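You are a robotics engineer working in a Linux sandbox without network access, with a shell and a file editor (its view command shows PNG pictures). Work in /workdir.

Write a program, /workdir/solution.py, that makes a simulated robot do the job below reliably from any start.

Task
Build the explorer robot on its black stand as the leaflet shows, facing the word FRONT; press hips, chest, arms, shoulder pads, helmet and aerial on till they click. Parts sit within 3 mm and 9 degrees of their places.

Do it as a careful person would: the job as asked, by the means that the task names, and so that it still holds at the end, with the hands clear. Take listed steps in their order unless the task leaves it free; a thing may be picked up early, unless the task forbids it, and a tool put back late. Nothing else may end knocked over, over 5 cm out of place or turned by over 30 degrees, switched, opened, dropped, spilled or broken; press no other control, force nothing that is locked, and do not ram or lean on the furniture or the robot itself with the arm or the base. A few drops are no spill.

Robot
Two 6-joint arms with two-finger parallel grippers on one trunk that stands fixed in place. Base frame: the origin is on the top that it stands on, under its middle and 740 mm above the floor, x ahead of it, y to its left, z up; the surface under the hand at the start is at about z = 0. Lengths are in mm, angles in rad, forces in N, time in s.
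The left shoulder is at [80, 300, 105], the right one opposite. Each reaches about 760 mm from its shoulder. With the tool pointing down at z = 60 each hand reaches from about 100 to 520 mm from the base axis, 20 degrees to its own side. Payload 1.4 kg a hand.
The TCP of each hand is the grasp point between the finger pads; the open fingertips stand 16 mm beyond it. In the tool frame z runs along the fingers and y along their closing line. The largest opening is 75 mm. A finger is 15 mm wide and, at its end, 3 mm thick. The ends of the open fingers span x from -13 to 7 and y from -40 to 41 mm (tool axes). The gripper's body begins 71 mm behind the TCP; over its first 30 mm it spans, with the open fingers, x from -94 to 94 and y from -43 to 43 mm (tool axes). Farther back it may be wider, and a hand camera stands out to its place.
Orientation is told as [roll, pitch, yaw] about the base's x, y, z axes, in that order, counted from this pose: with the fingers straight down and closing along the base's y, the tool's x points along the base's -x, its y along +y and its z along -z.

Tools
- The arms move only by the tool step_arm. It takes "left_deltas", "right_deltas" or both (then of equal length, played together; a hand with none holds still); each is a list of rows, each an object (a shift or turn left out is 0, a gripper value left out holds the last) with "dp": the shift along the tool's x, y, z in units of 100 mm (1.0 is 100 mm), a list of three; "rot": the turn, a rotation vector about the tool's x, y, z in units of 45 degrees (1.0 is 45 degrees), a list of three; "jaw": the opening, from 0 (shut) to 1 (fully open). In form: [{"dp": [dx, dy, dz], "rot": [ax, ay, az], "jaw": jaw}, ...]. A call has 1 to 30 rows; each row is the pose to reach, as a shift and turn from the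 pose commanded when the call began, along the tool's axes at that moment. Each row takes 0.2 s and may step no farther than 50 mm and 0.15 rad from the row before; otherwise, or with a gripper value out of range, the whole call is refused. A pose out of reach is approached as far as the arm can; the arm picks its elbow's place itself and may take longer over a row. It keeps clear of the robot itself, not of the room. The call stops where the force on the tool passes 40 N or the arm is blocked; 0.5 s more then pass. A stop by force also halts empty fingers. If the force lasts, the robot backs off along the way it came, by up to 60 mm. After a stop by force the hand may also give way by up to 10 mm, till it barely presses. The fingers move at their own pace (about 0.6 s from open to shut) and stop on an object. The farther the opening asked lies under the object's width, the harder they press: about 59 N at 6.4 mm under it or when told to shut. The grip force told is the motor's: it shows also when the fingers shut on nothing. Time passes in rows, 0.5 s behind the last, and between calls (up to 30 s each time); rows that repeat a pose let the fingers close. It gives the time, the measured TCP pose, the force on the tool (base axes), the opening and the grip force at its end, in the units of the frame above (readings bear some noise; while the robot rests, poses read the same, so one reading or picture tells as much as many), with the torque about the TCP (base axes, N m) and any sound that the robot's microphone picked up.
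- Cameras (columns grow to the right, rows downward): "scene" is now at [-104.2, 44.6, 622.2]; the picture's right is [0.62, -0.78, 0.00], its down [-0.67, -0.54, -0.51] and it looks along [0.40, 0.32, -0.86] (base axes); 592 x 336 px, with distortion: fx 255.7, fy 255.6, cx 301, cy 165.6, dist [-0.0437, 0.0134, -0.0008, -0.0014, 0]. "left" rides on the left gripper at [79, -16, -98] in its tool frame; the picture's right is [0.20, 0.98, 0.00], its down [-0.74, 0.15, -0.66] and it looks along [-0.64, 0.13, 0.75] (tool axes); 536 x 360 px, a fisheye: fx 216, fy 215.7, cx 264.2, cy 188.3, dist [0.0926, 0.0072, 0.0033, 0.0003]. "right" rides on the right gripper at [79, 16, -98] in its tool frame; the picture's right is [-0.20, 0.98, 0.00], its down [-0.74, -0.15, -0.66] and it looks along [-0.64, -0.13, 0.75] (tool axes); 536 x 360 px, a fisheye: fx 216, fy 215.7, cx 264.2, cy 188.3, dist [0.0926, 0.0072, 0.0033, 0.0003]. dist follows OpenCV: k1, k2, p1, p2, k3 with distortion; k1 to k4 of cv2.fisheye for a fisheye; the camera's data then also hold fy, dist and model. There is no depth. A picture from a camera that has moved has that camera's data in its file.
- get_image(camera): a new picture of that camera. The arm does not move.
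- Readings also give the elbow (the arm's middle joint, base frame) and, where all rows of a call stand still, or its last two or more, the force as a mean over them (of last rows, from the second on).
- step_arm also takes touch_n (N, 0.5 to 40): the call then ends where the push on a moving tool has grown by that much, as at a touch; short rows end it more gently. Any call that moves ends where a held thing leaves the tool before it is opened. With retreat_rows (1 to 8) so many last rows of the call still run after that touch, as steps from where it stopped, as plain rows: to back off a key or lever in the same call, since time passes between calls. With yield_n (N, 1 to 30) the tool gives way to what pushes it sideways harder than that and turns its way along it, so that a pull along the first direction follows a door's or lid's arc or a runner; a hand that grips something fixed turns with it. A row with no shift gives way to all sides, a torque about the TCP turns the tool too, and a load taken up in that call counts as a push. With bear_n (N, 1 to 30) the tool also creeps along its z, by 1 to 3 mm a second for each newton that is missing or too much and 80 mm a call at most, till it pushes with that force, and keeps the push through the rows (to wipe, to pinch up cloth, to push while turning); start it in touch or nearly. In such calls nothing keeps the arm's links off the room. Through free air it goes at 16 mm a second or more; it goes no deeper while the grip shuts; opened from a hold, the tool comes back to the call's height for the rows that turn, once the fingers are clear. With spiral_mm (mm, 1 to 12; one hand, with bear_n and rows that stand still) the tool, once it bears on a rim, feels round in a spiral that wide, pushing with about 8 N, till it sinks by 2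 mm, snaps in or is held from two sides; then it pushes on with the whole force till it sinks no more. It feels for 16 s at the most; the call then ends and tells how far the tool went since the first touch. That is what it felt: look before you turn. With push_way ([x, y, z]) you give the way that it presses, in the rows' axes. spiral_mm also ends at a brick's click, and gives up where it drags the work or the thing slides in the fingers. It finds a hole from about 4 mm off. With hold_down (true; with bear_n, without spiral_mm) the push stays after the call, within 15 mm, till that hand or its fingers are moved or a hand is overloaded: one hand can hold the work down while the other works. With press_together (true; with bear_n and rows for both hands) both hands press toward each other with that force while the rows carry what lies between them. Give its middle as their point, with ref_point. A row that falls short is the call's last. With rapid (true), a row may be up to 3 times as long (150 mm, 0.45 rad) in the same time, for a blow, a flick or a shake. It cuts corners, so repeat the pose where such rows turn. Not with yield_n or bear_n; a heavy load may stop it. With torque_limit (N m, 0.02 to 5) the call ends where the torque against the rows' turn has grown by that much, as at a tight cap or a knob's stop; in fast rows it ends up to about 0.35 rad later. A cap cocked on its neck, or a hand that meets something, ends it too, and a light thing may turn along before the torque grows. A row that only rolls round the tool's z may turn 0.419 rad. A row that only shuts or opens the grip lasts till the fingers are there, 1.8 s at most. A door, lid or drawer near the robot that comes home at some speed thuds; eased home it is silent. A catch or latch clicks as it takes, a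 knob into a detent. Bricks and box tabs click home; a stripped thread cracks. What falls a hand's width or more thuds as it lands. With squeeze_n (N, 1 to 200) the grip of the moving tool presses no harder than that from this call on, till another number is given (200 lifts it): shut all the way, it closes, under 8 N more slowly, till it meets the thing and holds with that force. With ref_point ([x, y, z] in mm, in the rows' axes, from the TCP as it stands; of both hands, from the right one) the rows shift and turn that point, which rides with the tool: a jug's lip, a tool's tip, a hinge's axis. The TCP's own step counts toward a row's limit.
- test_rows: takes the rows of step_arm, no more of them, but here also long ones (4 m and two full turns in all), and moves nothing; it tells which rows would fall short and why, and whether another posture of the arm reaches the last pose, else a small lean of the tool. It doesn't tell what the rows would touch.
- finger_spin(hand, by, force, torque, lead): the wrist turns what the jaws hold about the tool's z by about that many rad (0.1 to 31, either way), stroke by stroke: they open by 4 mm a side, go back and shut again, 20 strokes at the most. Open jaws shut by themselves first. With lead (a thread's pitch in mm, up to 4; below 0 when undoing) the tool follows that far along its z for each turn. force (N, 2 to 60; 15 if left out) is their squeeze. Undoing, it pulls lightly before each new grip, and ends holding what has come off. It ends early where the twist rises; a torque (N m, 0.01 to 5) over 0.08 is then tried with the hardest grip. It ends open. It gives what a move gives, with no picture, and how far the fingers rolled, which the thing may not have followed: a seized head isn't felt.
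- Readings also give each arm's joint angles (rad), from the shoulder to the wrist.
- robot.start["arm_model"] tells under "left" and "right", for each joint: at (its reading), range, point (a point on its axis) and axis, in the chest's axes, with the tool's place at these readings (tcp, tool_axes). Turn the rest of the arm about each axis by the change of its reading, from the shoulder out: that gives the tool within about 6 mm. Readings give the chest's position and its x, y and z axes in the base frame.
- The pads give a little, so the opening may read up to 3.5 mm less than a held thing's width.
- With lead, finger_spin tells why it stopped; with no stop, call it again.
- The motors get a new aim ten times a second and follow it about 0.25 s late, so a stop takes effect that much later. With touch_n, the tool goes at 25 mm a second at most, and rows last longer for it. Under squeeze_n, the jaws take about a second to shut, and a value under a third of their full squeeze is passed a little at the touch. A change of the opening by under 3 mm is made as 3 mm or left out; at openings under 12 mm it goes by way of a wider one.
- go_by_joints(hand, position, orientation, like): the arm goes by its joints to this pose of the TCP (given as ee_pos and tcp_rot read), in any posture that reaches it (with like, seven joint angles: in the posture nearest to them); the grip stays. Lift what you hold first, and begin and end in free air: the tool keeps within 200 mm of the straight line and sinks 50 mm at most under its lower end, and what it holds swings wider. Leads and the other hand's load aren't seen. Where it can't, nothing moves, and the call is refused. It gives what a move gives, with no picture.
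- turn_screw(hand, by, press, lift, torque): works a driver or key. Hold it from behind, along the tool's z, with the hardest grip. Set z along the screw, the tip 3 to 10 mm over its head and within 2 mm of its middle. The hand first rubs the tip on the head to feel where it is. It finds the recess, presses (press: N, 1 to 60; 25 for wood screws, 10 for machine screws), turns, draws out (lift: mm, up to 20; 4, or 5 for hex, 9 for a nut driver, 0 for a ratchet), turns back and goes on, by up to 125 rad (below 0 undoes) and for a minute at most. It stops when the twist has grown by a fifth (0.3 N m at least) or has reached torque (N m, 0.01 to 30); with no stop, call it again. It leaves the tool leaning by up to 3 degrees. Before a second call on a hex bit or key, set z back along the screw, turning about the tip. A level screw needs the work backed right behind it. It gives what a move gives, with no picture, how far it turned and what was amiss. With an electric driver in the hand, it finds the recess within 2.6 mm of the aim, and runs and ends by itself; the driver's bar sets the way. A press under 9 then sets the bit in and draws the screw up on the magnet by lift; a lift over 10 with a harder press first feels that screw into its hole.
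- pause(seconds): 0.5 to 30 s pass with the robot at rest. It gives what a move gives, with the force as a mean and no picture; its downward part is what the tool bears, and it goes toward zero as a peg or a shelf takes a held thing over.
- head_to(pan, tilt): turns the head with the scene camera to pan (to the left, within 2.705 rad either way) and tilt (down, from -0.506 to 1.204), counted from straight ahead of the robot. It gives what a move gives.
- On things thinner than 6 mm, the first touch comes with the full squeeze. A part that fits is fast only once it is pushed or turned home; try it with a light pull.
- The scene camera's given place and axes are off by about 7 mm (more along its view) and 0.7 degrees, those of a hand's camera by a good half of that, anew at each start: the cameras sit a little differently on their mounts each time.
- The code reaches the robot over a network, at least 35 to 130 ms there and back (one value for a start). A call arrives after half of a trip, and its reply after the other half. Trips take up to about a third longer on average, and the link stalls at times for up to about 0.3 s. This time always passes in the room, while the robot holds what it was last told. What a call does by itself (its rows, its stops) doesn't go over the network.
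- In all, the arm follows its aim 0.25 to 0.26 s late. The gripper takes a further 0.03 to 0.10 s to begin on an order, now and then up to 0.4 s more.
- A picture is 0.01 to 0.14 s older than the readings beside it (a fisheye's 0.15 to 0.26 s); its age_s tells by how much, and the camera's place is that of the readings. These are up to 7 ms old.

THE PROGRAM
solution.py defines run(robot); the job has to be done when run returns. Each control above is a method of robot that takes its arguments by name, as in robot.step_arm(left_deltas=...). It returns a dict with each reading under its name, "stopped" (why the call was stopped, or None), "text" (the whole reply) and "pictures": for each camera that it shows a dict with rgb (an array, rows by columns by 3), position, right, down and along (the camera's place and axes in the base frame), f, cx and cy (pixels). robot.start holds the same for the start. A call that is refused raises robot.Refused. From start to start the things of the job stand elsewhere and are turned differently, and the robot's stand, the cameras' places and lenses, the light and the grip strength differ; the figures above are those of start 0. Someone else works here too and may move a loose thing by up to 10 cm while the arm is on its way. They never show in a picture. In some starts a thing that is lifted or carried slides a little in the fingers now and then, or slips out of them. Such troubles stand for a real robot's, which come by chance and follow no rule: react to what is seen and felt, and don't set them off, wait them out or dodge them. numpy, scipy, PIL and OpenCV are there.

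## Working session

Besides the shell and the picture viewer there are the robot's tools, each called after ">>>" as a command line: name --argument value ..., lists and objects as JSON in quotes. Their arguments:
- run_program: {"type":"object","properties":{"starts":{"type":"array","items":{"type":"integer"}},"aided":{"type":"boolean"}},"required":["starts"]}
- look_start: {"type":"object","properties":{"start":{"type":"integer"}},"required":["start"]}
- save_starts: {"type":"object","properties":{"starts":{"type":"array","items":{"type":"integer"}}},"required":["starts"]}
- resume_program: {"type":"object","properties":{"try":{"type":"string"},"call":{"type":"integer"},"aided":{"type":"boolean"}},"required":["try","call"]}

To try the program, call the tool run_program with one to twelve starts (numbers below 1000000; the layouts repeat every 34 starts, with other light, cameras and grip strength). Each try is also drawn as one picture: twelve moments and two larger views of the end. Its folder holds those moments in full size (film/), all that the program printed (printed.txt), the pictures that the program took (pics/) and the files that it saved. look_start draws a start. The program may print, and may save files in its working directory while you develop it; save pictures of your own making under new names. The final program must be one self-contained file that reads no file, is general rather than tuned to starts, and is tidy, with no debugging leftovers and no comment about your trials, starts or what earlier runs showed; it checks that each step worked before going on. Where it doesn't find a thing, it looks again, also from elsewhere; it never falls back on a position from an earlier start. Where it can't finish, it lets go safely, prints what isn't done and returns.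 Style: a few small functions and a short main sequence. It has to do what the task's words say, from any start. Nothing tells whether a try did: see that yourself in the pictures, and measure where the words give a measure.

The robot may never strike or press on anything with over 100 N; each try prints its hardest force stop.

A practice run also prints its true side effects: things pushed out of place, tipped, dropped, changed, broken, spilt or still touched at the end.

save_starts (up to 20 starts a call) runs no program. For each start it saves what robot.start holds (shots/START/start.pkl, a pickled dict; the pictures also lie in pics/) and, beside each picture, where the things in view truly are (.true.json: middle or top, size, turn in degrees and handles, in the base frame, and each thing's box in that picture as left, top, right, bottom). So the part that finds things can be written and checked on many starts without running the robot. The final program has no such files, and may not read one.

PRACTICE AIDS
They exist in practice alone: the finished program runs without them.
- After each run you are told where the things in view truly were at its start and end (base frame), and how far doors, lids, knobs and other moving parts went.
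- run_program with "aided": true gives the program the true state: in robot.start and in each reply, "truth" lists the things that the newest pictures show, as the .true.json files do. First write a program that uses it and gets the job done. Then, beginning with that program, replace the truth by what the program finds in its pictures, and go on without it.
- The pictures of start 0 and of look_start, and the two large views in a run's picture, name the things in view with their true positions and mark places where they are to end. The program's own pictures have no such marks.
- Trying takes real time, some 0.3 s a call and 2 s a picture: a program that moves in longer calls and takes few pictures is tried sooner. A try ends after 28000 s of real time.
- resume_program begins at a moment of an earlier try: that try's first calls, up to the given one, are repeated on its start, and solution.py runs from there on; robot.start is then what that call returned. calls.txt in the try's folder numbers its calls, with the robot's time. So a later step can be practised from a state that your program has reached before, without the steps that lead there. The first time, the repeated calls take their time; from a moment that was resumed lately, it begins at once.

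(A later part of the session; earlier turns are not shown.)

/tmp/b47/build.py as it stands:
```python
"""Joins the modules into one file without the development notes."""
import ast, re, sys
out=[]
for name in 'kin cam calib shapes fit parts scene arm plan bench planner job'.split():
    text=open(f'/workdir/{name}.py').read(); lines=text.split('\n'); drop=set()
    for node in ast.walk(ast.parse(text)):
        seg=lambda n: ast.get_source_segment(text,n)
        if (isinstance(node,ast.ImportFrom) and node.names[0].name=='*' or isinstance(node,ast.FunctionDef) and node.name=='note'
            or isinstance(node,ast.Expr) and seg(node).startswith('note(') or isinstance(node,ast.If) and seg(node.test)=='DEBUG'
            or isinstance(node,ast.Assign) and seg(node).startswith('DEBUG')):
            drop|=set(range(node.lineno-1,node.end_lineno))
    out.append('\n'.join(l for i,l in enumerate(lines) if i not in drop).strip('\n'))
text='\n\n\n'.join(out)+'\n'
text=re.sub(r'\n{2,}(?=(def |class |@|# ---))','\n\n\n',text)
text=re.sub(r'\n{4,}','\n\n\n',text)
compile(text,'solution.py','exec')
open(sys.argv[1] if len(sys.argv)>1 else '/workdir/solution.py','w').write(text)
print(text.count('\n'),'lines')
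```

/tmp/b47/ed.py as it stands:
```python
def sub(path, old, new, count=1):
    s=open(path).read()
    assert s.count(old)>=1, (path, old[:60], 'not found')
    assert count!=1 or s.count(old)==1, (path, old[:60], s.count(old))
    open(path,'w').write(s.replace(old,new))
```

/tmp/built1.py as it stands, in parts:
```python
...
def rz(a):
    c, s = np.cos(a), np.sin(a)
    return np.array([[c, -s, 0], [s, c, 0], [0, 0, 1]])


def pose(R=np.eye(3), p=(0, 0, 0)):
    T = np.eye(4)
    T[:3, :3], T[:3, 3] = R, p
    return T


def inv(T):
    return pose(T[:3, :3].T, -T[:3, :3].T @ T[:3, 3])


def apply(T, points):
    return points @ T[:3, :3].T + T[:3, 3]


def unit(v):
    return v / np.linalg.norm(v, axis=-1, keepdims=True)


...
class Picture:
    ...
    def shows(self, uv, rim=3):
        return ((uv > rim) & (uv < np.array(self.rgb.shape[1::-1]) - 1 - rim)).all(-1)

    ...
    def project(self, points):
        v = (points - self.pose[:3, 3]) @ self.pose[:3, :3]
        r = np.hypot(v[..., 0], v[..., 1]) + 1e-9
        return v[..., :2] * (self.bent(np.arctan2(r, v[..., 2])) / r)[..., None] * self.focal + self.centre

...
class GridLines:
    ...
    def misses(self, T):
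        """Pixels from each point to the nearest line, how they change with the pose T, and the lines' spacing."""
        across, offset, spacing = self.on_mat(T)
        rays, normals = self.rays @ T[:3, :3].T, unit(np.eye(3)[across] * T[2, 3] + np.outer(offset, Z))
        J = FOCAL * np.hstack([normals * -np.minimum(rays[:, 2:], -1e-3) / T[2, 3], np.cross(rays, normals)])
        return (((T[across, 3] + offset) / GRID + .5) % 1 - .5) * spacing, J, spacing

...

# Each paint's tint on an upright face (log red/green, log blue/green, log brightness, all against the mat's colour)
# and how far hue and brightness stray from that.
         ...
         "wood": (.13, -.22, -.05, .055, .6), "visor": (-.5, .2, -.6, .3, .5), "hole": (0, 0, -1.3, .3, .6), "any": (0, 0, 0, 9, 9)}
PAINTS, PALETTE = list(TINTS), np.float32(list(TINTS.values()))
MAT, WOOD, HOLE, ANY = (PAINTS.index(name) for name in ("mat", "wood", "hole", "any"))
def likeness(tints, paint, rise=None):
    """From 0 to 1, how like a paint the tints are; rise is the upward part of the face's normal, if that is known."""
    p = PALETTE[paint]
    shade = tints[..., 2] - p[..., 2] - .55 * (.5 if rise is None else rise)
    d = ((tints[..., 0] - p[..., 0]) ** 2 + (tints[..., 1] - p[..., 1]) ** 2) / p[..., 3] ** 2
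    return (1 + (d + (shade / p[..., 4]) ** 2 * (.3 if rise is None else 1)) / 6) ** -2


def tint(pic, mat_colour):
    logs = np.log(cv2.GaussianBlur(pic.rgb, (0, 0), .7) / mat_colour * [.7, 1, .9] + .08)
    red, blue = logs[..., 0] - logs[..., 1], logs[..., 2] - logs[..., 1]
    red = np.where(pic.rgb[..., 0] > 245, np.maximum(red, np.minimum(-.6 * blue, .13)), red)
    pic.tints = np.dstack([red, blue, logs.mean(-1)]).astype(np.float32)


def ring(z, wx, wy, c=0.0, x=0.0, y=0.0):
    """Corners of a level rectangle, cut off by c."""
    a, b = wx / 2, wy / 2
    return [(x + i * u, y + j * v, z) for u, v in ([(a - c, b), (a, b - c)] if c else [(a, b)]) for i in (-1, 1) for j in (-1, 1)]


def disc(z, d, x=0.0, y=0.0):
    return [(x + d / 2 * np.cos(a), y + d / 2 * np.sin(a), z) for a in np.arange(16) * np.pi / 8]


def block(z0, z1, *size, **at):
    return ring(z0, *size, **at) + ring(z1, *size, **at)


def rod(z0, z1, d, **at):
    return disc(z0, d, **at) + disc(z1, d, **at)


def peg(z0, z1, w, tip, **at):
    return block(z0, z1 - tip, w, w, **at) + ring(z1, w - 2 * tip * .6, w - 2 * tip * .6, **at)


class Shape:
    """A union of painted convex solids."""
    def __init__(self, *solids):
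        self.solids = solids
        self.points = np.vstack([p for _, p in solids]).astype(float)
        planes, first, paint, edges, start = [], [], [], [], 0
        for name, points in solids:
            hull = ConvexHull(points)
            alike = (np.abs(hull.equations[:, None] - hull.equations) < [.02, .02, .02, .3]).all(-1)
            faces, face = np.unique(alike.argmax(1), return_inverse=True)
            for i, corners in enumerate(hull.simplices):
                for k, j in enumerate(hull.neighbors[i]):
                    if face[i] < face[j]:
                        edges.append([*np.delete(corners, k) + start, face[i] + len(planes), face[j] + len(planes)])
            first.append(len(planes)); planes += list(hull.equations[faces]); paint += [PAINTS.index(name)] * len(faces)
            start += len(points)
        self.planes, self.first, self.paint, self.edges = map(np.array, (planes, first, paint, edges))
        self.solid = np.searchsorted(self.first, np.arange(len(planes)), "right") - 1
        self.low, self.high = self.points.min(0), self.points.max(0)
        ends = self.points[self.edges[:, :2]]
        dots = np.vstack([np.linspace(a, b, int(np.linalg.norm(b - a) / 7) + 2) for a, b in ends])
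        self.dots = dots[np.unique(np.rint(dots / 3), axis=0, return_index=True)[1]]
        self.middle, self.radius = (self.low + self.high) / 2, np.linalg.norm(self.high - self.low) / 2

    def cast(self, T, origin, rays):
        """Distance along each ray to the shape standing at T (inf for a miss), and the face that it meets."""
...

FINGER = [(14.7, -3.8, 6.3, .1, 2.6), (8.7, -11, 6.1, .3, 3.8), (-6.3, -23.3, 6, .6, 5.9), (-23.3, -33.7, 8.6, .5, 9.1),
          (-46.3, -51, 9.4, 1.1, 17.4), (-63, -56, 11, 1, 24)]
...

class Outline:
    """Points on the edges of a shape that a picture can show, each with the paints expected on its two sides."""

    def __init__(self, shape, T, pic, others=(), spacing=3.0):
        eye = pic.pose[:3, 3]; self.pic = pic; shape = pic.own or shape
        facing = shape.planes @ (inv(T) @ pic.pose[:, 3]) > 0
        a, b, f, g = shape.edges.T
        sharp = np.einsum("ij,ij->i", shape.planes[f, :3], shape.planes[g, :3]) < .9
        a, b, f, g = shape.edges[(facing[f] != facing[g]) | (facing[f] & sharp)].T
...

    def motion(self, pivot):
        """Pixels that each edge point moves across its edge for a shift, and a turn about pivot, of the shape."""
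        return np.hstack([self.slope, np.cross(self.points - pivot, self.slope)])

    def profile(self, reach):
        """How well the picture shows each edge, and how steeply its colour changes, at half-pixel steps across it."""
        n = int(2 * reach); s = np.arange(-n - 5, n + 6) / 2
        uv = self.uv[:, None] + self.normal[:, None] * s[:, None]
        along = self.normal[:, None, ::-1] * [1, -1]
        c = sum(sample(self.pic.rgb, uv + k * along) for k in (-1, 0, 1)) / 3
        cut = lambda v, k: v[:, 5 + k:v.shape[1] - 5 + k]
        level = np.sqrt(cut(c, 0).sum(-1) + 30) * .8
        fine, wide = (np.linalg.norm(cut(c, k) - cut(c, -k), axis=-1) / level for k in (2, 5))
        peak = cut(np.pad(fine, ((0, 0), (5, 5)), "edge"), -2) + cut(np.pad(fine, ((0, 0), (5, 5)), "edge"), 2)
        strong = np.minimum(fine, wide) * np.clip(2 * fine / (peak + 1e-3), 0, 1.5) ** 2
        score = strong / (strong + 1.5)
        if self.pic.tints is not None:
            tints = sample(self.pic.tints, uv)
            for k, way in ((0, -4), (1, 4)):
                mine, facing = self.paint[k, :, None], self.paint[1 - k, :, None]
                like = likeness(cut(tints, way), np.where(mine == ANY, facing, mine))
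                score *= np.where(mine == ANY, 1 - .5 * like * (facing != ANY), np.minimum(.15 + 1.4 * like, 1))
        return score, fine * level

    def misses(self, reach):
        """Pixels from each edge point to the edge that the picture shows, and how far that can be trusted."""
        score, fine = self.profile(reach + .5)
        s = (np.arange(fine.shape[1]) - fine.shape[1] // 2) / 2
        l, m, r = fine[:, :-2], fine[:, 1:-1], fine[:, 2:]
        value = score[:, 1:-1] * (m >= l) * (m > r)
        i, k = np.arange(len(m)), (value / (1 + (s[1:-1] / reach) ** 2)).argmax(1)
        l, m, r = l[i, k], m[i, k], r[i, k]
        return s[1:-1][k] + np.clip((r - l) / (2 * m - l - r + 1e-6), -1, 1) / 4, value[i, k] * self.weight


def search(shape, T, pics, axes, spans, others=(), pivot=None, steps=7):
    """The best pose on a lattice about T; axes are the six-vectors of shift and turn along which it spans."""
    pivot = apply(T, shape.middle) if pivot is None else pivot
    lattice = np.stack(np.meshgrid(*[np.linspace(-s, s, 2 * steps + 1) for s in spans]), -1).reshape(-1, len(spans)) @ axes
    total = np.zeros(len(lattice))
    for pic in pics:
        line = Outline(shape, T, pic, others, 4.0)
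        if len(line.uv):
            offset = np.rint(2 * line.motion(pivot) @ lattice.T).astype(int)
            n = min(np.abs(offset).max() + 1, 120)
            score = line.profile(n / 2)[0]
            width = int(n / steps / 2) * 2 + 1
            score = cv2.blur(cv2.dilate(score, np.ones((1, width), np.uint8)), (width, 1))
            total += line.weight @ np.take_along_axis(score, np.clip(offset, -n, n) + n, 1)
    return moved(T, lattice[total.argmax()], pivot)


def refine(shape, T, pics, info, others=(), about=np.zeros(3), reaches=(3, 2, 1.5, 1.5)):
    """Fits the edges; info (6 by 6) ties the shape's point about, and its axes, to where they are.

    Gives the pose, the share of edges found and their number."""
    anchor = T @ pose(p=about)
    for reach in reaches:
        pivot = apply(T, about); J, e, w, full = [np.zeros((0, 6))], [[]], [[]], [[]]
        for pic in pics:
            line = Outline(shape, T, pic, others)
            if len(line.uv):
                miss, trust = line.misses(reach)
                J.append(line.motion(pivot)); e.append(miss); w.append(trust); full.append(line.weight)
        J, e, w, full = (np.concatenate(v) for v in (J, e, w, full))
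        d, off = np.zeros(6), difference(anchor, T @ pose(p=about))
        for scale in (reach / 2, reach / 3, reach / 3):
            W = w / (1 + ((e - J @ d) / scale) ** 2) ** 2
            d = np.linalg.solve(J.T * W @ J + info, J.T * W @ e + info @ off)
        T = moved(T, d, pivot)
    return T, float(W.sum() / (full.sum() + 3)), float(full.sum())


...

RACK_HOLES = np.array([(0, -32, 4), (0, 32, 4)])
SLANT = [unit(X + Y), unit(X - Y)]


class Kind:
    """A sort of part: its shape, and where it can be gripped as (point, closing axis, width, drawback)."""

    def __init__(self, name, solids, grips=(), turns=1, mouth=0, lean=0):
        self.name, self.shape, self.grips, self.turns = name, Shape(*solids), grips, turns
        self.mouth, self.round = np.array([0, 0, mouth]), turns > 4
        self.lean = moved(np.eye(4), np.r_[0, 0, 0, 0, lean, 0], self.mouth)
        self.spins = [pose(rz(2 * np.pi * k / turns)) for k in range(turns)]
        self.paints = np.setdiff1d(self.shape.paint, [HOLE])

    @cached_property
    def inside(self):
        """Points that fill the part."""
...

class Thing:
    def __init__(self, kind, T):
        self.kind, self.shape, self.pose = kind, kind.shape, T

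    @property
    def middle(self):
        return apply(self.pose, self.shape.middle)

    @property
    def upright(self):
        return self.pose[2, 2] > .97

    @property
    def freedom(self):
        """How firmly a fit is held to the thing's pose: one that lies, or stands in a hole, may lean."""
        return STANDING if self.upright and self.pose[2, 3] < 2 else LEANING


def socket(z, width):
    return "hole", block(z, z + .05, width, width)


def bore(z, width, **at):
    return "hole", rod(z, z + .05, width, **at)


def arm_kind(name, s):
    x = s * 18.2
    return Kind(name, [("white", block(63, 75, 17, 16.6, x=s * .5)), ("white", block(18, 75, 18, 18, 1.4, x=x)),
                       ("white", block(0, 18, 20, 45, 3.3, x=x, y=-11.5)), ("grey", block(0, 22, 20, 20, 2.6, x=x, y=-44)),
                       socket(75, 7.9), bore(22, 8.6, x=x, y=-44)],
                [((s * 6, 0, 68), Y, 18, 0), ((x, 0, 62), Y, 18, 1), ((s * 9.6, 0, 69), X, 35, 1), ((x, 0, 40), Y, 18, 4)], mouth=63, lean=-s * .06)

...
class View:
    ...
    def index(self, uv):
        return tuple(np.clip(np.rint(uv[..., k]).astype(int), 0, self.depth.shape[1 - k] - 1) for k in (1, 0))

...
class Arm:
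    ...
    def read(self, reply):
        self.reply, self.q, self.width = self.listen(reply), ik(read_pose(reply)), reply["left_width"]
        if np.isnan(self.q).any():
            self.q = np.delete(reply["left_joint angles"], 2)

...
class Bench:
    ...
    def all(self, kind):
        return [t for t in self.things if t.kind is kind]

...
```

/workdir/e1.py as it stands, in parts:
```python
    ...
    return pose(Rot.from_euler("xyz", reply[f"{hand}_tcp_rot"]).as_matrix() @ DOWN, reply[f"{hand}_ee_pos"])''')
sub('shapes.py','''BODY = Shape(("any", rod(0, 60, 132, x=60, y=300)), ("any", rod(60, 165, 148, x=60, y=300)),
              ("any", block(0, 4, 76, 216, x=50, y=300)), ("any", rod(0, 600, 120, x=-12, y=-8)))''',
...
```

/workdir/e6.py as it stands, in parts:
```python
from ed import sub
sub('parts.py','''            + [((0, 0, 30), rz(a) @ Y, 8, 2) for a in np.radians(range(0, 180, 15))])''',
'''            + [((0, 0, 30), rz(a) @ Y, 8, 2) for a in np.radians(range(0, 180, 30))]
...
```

```bash
cd /workdir && (OMP_NUM_THREADS=1 OPENBLAS_NUM_THREADS=1 timeout 560 python3 replay.py /tmp/built1.py 66 68 > /tmp/rp68.txt 2>&1 &) ; cat > tidy2.py <<'E'
from ed import sub
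def S(f,*pairs):
    for a,b in zip(pairs[::2],pairs[1::2]): sub(f,a,b)
t=open('shapes.py').read()
a,b=t.index('# Each paint'),t.index('PAINTS, PALETTE')
t=t[:a]+'''# ---------------------------------------------------------------- paints and shapes

# Each paint's tint on an upright face (log red/green, log blue/green and log brightness, against the mat's colour),
# and how far hue and brightness stray from that.
TINTS = {"white": (0, -.03, .3, .07, .4), "grey": (-.04, -.02, -.15, .07, .35), "black": (-.03, .02, -.85, .08, .35),
         "purple": (.44, .7, -.2, .2, .6), "orange": (.52, -.58, -.25, .17, .6), "blue": (-.68, .19, -.3, .16, .6),
         "yellow": (.14, -.92, 0, .18, .6), "green": (-.27, -.56, -.25, .13, .6), "mat": (-.32, -.09, -.7, .07, .5),
         "wood": (.13, -.22, -.05, .055, .6), "visor": (-.5, .2, -.6, .3, .5), "hole": (0, 0, -1.3, .3, .6),
         "any": (0, 0, 0, 9, 9)}
'''+t[b:]
t=t[:t.index('FINGER = [')]+'''# ---------------------------------------------------------------- the robot's own shapes

# Cuts through a finger, from its tip up: z, least and greatest x, gap to the pad's plane, and thickness.
FINGER = [(14.7, -3.8, 6.3, .1, 2.6), (8.7, -11, 6.1, .3, 3.8), (-6.3, -23.3, 6, .6, 5.9),
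          (-23.3, -33.7, 8.6, .5, 9.1), (-46.3, -51, 9.4, 1.1, 17.4), (-63, -56, 11, 1, 24)]
FINGERTIP, CORNER = np.array([1, 0, 14.7]), np.array([6.3, 0, 14.7])
LENS = pose(np.array([[.203, -.738, -.643], [.979, .153, .133], [0, -.657, .754]]), (79, -16, -98))

def finger_solids(width, count):
    fingers = [[[(x, side * (width / 2 + gap + t), z) for x in (a, b) for t in (0, thick)]
                for z, a, b, gap, thick in FINGER] for side in (-1, 1)]
    return [("any", cuts[k] + cuts[k + 1]) for cuts in fingers for k in range(count)]

@lru_cache(200)
def gripper(width, spare=0):
    """The fingers at an opening, and the body behind them with room to spare round it, in the tool frame."""
    body = block(-100, spare - 63, 106 + 2 * spare, max(86, width + 50) + 2 * spare, x=-41)
    return Shape(*finger_solids(width, 5), ("any", body))

@lru_cache(2)
def wrist(spare):
    """The camera, its bracket and the hand's motor."""
    return Shape(("any", apply(LENS, np.array(block(-24 - spare, 3 + spare, 24 + 2 * spare, 24 + 2 * spare)))),
                 ("any", block(-135 - spare, spare - 100, 76 + 2 * spare, 30 + 2 * spare, x=34, y=-16)),
                 ("any", rod(-200, -100, 78 + 2 * spare, x=-44)))

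WRIST = wrist(0)
OTHER_HAND = Shape(*[(paint, np.array(points) * [1, -1, 1]) for paint, points in gripper(75).solids + WRIST.solids])
BODY = Shape(*[("any", solid) for solid in (
    rod(0, 60, 132, x=60, y=300), rod(60, 165, 148, x=60, y=300), block(0, 4, 76, 216, x=50, y=300),
    rod(0, 165, 180, x=60, y=-300), block(0, 4, 130, 260, x=50, y=-300), rod(0, 600, 120, x=-12, y=-8))])
'''
open('shapes.py','w').write(t)
S('shapes.py',
'''"""From 0 to 1, how like a paint the tints are; rise is the upward part of the face's normal, if that is known."""''',
'''"""From 0 to 1, how like a paint the tints are; rise is the upward part of the face's normal, if known."""''',
'''def tint(pic, mat_colour):
''','''def tint(pic, mat_colour):
    """Gives a picture its tints, which do not depend on the light's colour and strength."""
''',
'''    return [(x + i * u, y + j * v, z) for u, v in ([(a - c, b), (a, b - c)] if c else [(a, b)]) for i in (-1, 1) for j in (-1, 1)]''',
'''    corners = [(a - c, b), (a, b - c)] if c else [(a, b)]
    return [(x + i * u, y + j * v, z) for u, v in corners for i in (-1, 1) for j in (-1, 1)]''',
'''            first.append(len(planes)); planes += list(hull.equations[faces]); paint += [PAINTS.index(name)] * len(faces)
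''','''            first.append(len(planes))
            planes += list(hull.equations[faces])
            paint += [PAINTS.index(name)] * len(faces)
''')
t=open('fit.py').read()
a,b=t.index('class Outline'),t.index('    def motion')
t=t[:a]+'''# ---------------------------------------------------------------- fitting a shape to the edges in pictures

LEVEL = np.eye(6)[[0, 1, 5]]  # the shifts and the turn of a thing on the table
STANDING = np.diag([1e-2, 1e-2, 1e4, 1e7, 1e7, 3.0])
LEANING = np.diag([1e-2, 1e-2, 3, 300, 300, 3.0])

def edge_points(shape, T, pic, spacing):
    """Points, so many pixels apart, on the edges that face the camera: places, the edges' ways and a face of each."""
    facing = shape.planes @ (inv(T) @ pic.pose[:, 3]) > 0
    _, _, f, g = shape.edges.T
    sharp = np.einsum("ij,ij->i", shape.planes[f, :3], shape.planes[g, :3]) < .9
    a, b, f, _ = shape.edges[(facing[f] != facing[g]) | (facing[f] & sharp)].T
    corners = pic.project(apply(T, shape.points))
    count = np.minimum(np.linalg.norm(corners[a] - corners[b], axis=1) / spacing + .65, 60).astype(int)
    part = (np.arange(count.sum()) - np.repeat(np.cumsum(count) - count, count) + .5) / np.repeat(count, count)
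    a, b, f = (np.repeat(v, count) for v in (a, b, f))
    edges = shape.points[b] - shape.points[a]
    return apply(T, shape.points[a] + edges * part[:, None]), unit(edges) @ T[:3, :3].T, f

class Outline:
    """Points on the edges of a shape that a picture can show, each with the paints expected on its two sides."""

    def __init__(self, shape, T, pic, others=(), spacing=3.0):
        eye, shape = pic.pose[:3, 3], pic.own or shape
        P, along, edge_face = edge_points(shape, T, pic, spacing)
        ray, far = unit(P - eye), np.linalg.norm(P - eye, axis=1)
        side = unit(np.cross(ray, along) + 1e-9)
        rays = unit(np.vstack([ray - side * .002, ray + side * .002]))
        reach, face = shape.cast(T, eye, rays)
        paint, own = np.where(reach < np.inf, shape.paint[face], ANY), reach < np.inf
        for other, U in [*others, *pic.blockers]:
            d, k = other.cast(U, eye, rays)
            paint, own, reach = np.where(d < reach, other.paint[k], paint), own & (reach <= d), np.minimum(d, reach)
        reach, face, paint, own = (v.reshape(2, -1) for v in (reach, face, paint, own))
        mine = own & (shape.solid[face] == shape.solid[edge_face])
        seen = mine.any(0) & (mine | (reach > far * .985)).all(0)
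        flush = own.all(0) & (paint[0] == paint[1]) & (shape.planes[face, :3].prod(0).sum(1) > .9)
        uv = pic.project(P)
        keep = seen & ~flush & pic.shows(uv)
        self.pic, self.points, self.uv, self.paint = pic, P[keep], uv[keep], paint[:, keep]
        step, across = (pic.project(P + way * .1)[keep] - self.uv for way in (along, side))
        normal = unit(step[:, ::-1] * [1, -1] + 1e-12)
        gain = (across * normal).sum(1)[:, None] * 10
        self.normal, self.slope = normal * np.sign(gain), side[keep] * np.abs(gain)
        self.weight = np.where(self.paint[0] == self.paint[1], .3, 1.0)

'''+t[b:t.index('\nLEVEL = ',b)]
open('fit.py','w').write(t)
S('fit.py',
'''        """How well the picture shows each edge, and how steeply its colour changes, at half-pixel steps across it."""
        n = int(2 * reach); s = np.arange(-n - 5, n + 6) / 2
        uv = self.uv[:, None] + self.normal[:, None] * s[:, None]''',
'''        """How well the picture shows each edge, and how steeply its colour changes, at half pixels across it."""
        n = int(2 * reach)
        uv = self.uv[:, None] + self.normal[:, None] * np.arange(-n - 5, n + 6)[:, None] / 2''',
'''        peak = cut(np.pad(fine, ((0, 0), (5, 5)), "edge"), -2) + cut(np.pad(fine, ((0, 0), (5, 5)), "edge"), 2)
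        strong = np.minimum(fine, wide) * np.clip(2 * fine / (peak + 1e-3), 0, 1.5) ** 2''',
'''        beside = sum(cut(np.pad(fine, ((0, 0), (5, 5)), "edge"), k) for k in (-2, 2))
        strong = np.minimum(fine, wide) * np.clip(2 * fine / (beside + 1e-3), 0, 1.5) ** 2''',
'''        score, fine = self.profile(reach + .5)
        s = (np.arange(fine.shape[1]) - fine.shape[1] // 2) / 2
        l, m, r = fine[:, :-2], fine[:, 1:-1], fine[:, 2:]
        value = score[:, 1:-1] * (m >= l) * (m > r)
        i, k = np.arange(len(m)), (value / (1 + (s[1:-1] / reach) ** 2)).argmax(1)
        l, m, r = l[i, k], m[i, k], r[i, k]
        return s[1:-1][k] + np.clip((r - l) / (2 * m - l - r + 1e-6), -1, 1) / 4, value[i, k] * self.weight''',
'''        score, steep = self.profile(reach + .5)
        offsets = (np.arange(1, steep.shape[1] - 1) - steep.shape[1] // 2) / 2
        value = score[:, 1:-1] * (steep[:, 1:-1] >= steep[:, :-2]) * (steep[:, 1:-1] > steep[:, 2:])
        i, k = np.arange(len(steep)), (value / (1 + (offsets / reach) ** 2)).argmax(1)
        before, peak, after = (steep[i, k + j] for j in range(3))
        crest = np.clip((after - before) / (2 * peak - before - after + 1e-6), -1, 1) / 4
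        return offsets[k] + crest, value[i, k] * self.weight''',
'''    lattice = np.stack(np.meshgrid(*[np.linspace(-s, s, 2 * steps + 1) for s in spans]), -1).reshape(-1, len(spans)) @ axes
''','''    lattice = np.stack(np.meshgrid(*[np.linspace(-span, span, 2 * steps + 1) for span in spans]), -1)
    lattice = lattice.reshape(-1, len(spans)) @ axes
''',
'''        pivot = apply(T, about); J, e, w, full = [np.zeros((0, 6))], [[]], [[]], [[]]
        for pic in pics:
            line = Outline(shape, T, pic, others)
            if len(line.uv):
                miss, trust = line.misses(reach)
                J.append(line.motion(pivot)); e.append(miss); w.append(trust); full.append(line.weight)
        J, e, w, full = (np.concatenate(v) for v in (J, e, w, full))
''','''        pivot, lines = apply(T, about), [Outline(shape, T, pic, others) for pic in pics]
        terms = [(line.motion(pivot), *line.misses(reach), line.weight) for line in lines if len(line.uv)]
        J, e, trust, full = map(np.concatenate, zip((np.zeros((0, 6)), [], [], []), *terms))
''',
'W = w / (1 + ((e - J @ d)','W = trust / (1 + ((e - J @ d)',
'def refine(shape, T, pics, info, others=(), about=np.zeros(3), reaches=(3, 2, 1.5, 1.5)):','def refine(shape, T, pics, info, others=(), about=np.zeros(3)):',
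'for reach in reaches:','for reach in (3, 2, 1.5, 1.5):',
)
t=open('parts.py').read()
t=t[:t.index('def arm_kind')]+'''def arm_kind(name, side):
    x = side * 18.2
    solids = [("white", block(63, 75, 17, 16.6, x=side * .5)), ("white", block(18, 75, 18, 18, 1.4, x=x)),
              ("white", block(0, 18, 20, 45, 3.3, x=x, y=-11.5)), ("grey", block(0, 22, 20, 20, 2.6, x=x, y=-44)),
              socket(75, 7.9), bore(22, 8.6, x=x, y=-44)]
    grips = [((side * 6, 0, 68), Y, 18, 0), ((x, 0, 62), Y, 18, 1), ((side * 9.6, 0, 69), X, 35, 1),
             ((x, 0, 40), Y, 18, 4)]
    return Kind(name, solids, grips, mouth=63, lean=-side * .06)

KNEE = [(side * width / 2, y, z) for z, width, out in ((24, 9, -15), (33, 17.5, -20.6), (43.6, 12.4, -15.7))
        for y in (out, -11.5) for side in (-1, 1)]
SHOULDERS = [("grey", solid) for side in (-1, 1)
             for solid in (block(14, 30, 19, 20, x=side * 36.8), peg(30, 53.7, 7.1, 2.4, x=side * 39))]
FEELERS = [[(side * x, y, z) for x, z in ((8.2, 7.6), (5.6, 10), (23.9, 24.8), (21.3, 27.4)) for y in (-2.1, 2.1)]
           for side in (-1, 1)]
CLOTH = Shape(("green", [(x, y, z) for y in (-.5, .5) for x, z in ((4, 63), (4, 86), (32, 74.5))]))
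RACK_HOLES = np.array([(0, -32, 4), (0, 32, 4)])

BOOT = Kind("boot", [("purple", block(0, 8.8, 28, 44, 3, y=-4) + ring(16, 24, 26, 2.5, y=1)),
                     ("grey", block(0, 4.8, 22, 9.3, 2, y=-29.4) + ring(8.8, 22, 3.2, 1.5, y=-27.8)), socket(16, 10.3)],
            [((0, 0, 7), X, 28, 0), ((0, -8, 6), Y, 52, 8)])
SHIN = Kind("shin", [("white", ring(0, 28, 29, 4) + ring(15.5, 28, 31, 4, y=1) + ring(44, 22.3, 23.4, 3.2)),
                     ("purple", KNEE), socket(44, 10.3)],
            [((0, 0, 14), X, 28, 0), ((0, 1, 12), Y, 31, 6)])
THIGH = Kind("thigh", [("grey", ring(0, 22, 22, 4) + ring(18, 26, 26, 4) + ring(36, 22, 22, 4)), socket(36, 10.3)],
             [((0, 0, 18), X, 26, 0), ((0, 0, 18), Y, 26, 0)], turns=4)
HIPS = Kind("hips", [("white", block(0, 12, 68, 28, 4) + ring(20, 58.5, 26.4, 4)), ("white", peg(20, 50, 11.6, 2.5)),
                     ("orange", block(2, 16.5, 15.6, 6, y=-14.6))],
            [((0, -1.8, 10), Y, 31.6, 0), ((0, 0, 33), X, 11.6, 1), ((0, 0, 33), Y, 11.6, 1)])
WAIST = Kind("waist", [("black", ring(0, 30, 22, 4) + ring(8, 34, 26, 4) + ring(16, 30, 22, 4)), socket(16, 12.3)],
             [((0, 0, 8), X, 34, 0), ((0, 0, 8), Y, 26, 0)], turns=2)
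CHEST = Kind("chest", [("purple", ring(0, 45.5, 30, 4) + ring(26, 60, 36, 5, y=-1) + ring(46, 56, 30, 5)),
                       ("grey", peg(46, 58, 9.6, 2.4)), ("white", block(20, 35.5, 23.5, 6, y=-18.1)),
                       ("grey", block(6, 12, 24, 28, y=30)), ("grey", peg(12, 24.5, 7.2, 2.5, y=32.3)), *SHOULDERS],
             [((0, -2, 30), Y, 38, 0), ((0, 0, 55), X, 9.6, 3), ((0, 0, 55), Y, 9.6, 3), ((38, 0, 24), Y, 20, 6),
              ((-38, 0, 24), Y, 20, 6), ((0, 34, 9), X, 24, 6), ((0, 0, 5), X, 51, 8)])
RIGHT_ARM, LEFT_ARM = arm_kind("right arm", -1), arm_kind("left arm", 1)
LEFT_FIST = np.array([18.2, -44, 11])
PAD = Kind("shoulder pad", [("orange", block(0, 10, 20, 28, 3) + ring(16, 14.3, 18.5, 3))],
           [((0, 0, 7), X, 20, 0), ((0, 0, 7), Y, 28, 0), ((0, 0, 10.5), X, 20, 8), ((0, 0, 12), X, 20, 12)], turns=2)
BACKPACK = Kind("backpack", [("grey", block(0, 22, 59, 24, 4)), bore(22, 16.8, x=18), bore(22, 16.8, x=-18)],
                [((0, 0, 14), X, 59, 0), ((0, 0, 14), Y, 24, 0), ((0, 6, 16), X, 59, 1), ((0, 9, 18), X, 59, 4)],
                turns=2)
TANK = Kind("tank", [("blue", disc(0, 13.5) + rod(1.3, 36.2, 16) + disc(42.2, 9.2)), ("grey", rod(42.2, 46, 5))],
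            [((0, 0, 32), X, 16, 0), ((0, 0, 23), Z, 46, 6)], turns=24)
HELMET = Kind("helmet", [("white", ring(0, 24.3, 24.3, 4.3) + block(8, 23, 32, 30, 4.7) + ring(30, 22.4, 22.4, 4.4)),
                         ("white", peg(30, 38.4, 6.1, 2)), ("visor", block(11.2, 20, 22, 5, y=-14.6))],
              [((0, 0, 15), X, 32, 0), ((0, -1, 15), Y, 32, 0),
               ((0, 0, 15), unit(X + Y), 37.2, 4), ((0, 0, 15), unit(X - Y), 37.2, 4)])
AERIAL = Kind("aerial", [("orange", solid) for solid in (block(0, 13.6, 16, 16, 2), *FEELERS)],
              [((0, 0, 8), Y, 16, 0), ((0, 0, 14.5), Y, 16, 1), ((0, 0, 24.8), X, 47.8, 12)], turns=2)
FLAG = Kind("flag", [("grey", rod(0, 88, 8)), *CLOTH.solids],
            [((0, 0, 76), rz(a) @ Y, 8, 6 * abs(a)) for a in np.radians(range(-30, 31, 10))]
            + [((0, 0, 30), rz(a) @ Y, 8, 2) for a in np.radians(range(0, 180, 30))]
            + [((0, y, z), X, 8, 3) for y in (-2, 2) for z in (32, 44)])
LANTERN = Kind("lantern", [("black", rod(0, 26.7, 7.8)), ("yellow", rod(26.7, 44, 14)),
                           ("yellow", disc(44, 14) + rod(52.4, 57, 22))],
               [((0, 0, 36), X, 14, 1), ((0, 0, 55), X, 22, 0)], turns=24)
STAND = Kind("stand", [("black", ring(0, 132, 96, 17, y=-4) + ring(16, 124.4, 88.4, 15, y=-4)),
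                       *[("grey", peg(16, 124.2, 9.5, 3, x=x)) for x in (-21, 21)]])
LEAFLET = Kind("leaflet", [("white", [(x, y, z) for x in (-210, 210)
                                      for y, z in ((-96, 0), (96, 0), (50, 265), (45, 265))])])
RACK = Kind("rack", [("black", block(0, 20, 28, 96, 3)), bore(20, 9.4, y=32), bore(20, 9.4, y=-32)], turns=2)

# The leaflet's steps: the part's kind, the step whose part carries it (None: the stand), its seat on that,
# how far above the seat it begins to engage, and whether it clicks.
Step = namedtuple("Step", "kind support offset entry click")
STEPS = [Step(*step) for step in (
    (BOOT, None, (-21, 0, 16), 108, False), (BOOT, None, (21, 0, 16), 108, False),
    (SHIN, None, (-21, 0, 32), 92, False), (SHIN, None, (21, 0, 32), 92, False),
    (THIGH, None, (-21, 0, 76), 48, False), (THIGH, None, (21, 0, 76), 48, False),
    (HIPS, None, (0, 0, 112.5), 11.7, True), (WAIST, 6, (0, 0, 19.6), 30.4, False), (CHEST, 6, (0, 0, 36), 14, True),
    (RIGHT_ARM, 8, (-39, 0, -32), 22.7, True), (LEFT_ARM, 8, (39, 0, -32), 22.7, True),
    (PAD, 8, (-39, 0, 43), 10.7, True), (PAD, 8, (39, 0, 43), 10.7, True),
    (BACKPACK, 8, (0, 32.3, 12), 12.5, False), (TANK, 13, (-18, 0, 6), 16, False), (TANK, 13, (18, 0, 6), 16, False),
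    (HELMET, 8, (0, 0, 46), 12, True), (AERIAL, 16, (0, 0, 30), 8.4, True),
    (LANTERN, 10, (18.2, -44, 4), 18, False), (FLAG, 9, (-18.2, -44, 4), 18, False))]
'''
open('parts.py','w').write(t)
S('parts.py','''RACK_HOLES = np.array([(0, -32, 4), (0, 32, 4)])
SLANT = [unit(X + Y), unit(X - Y)]
''','''# ---------------------------------------------------------------- the kit: its parts and the leaflet's steps
''',
'''    """A sort of part: its shape, and where it can be gripped as (point, closing axis, width, drawback)."""
''','''    """A sort of part: its shape, and where it can be gripped as (point, closing axis, width, drawback).

    It looks the same in so many turns about z; it meets its peg at the height mouth, and best at the angle lean."""
''',
'''class Thing:
''','''class Thing:
    """A thing of some kind, where it is thought to be."""

''')
E
python3 tidy2.py && python3 build.py /tmp/built2.py; cat /tmp/rp47.txt; grep -n "reaches" *.py | grep -v "^t[0-9]\|tidy" | head -3
```

```text
2380 lines
```

```bash
cd /workdir; ps aux | grep replay | head -4; cat /tmp/rp47.txt /tmp/rp68.txt; awk 'length>120 {print FILENAME":"FNR}' kin.py cam.py calib.py shapes.py fit.py parts.py
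```

```text
agent    18601  0.0  0.0   7696  3180 ?        S    16:06   0:00 timeout 560 python3 replay.py /tmp/built0.py 66 47
agent    18675  0.0  0.0   7696  3228 ?        S    16:12   0:00 timeout 560 python3 replay.py /tmp/built1.py 66 68
```

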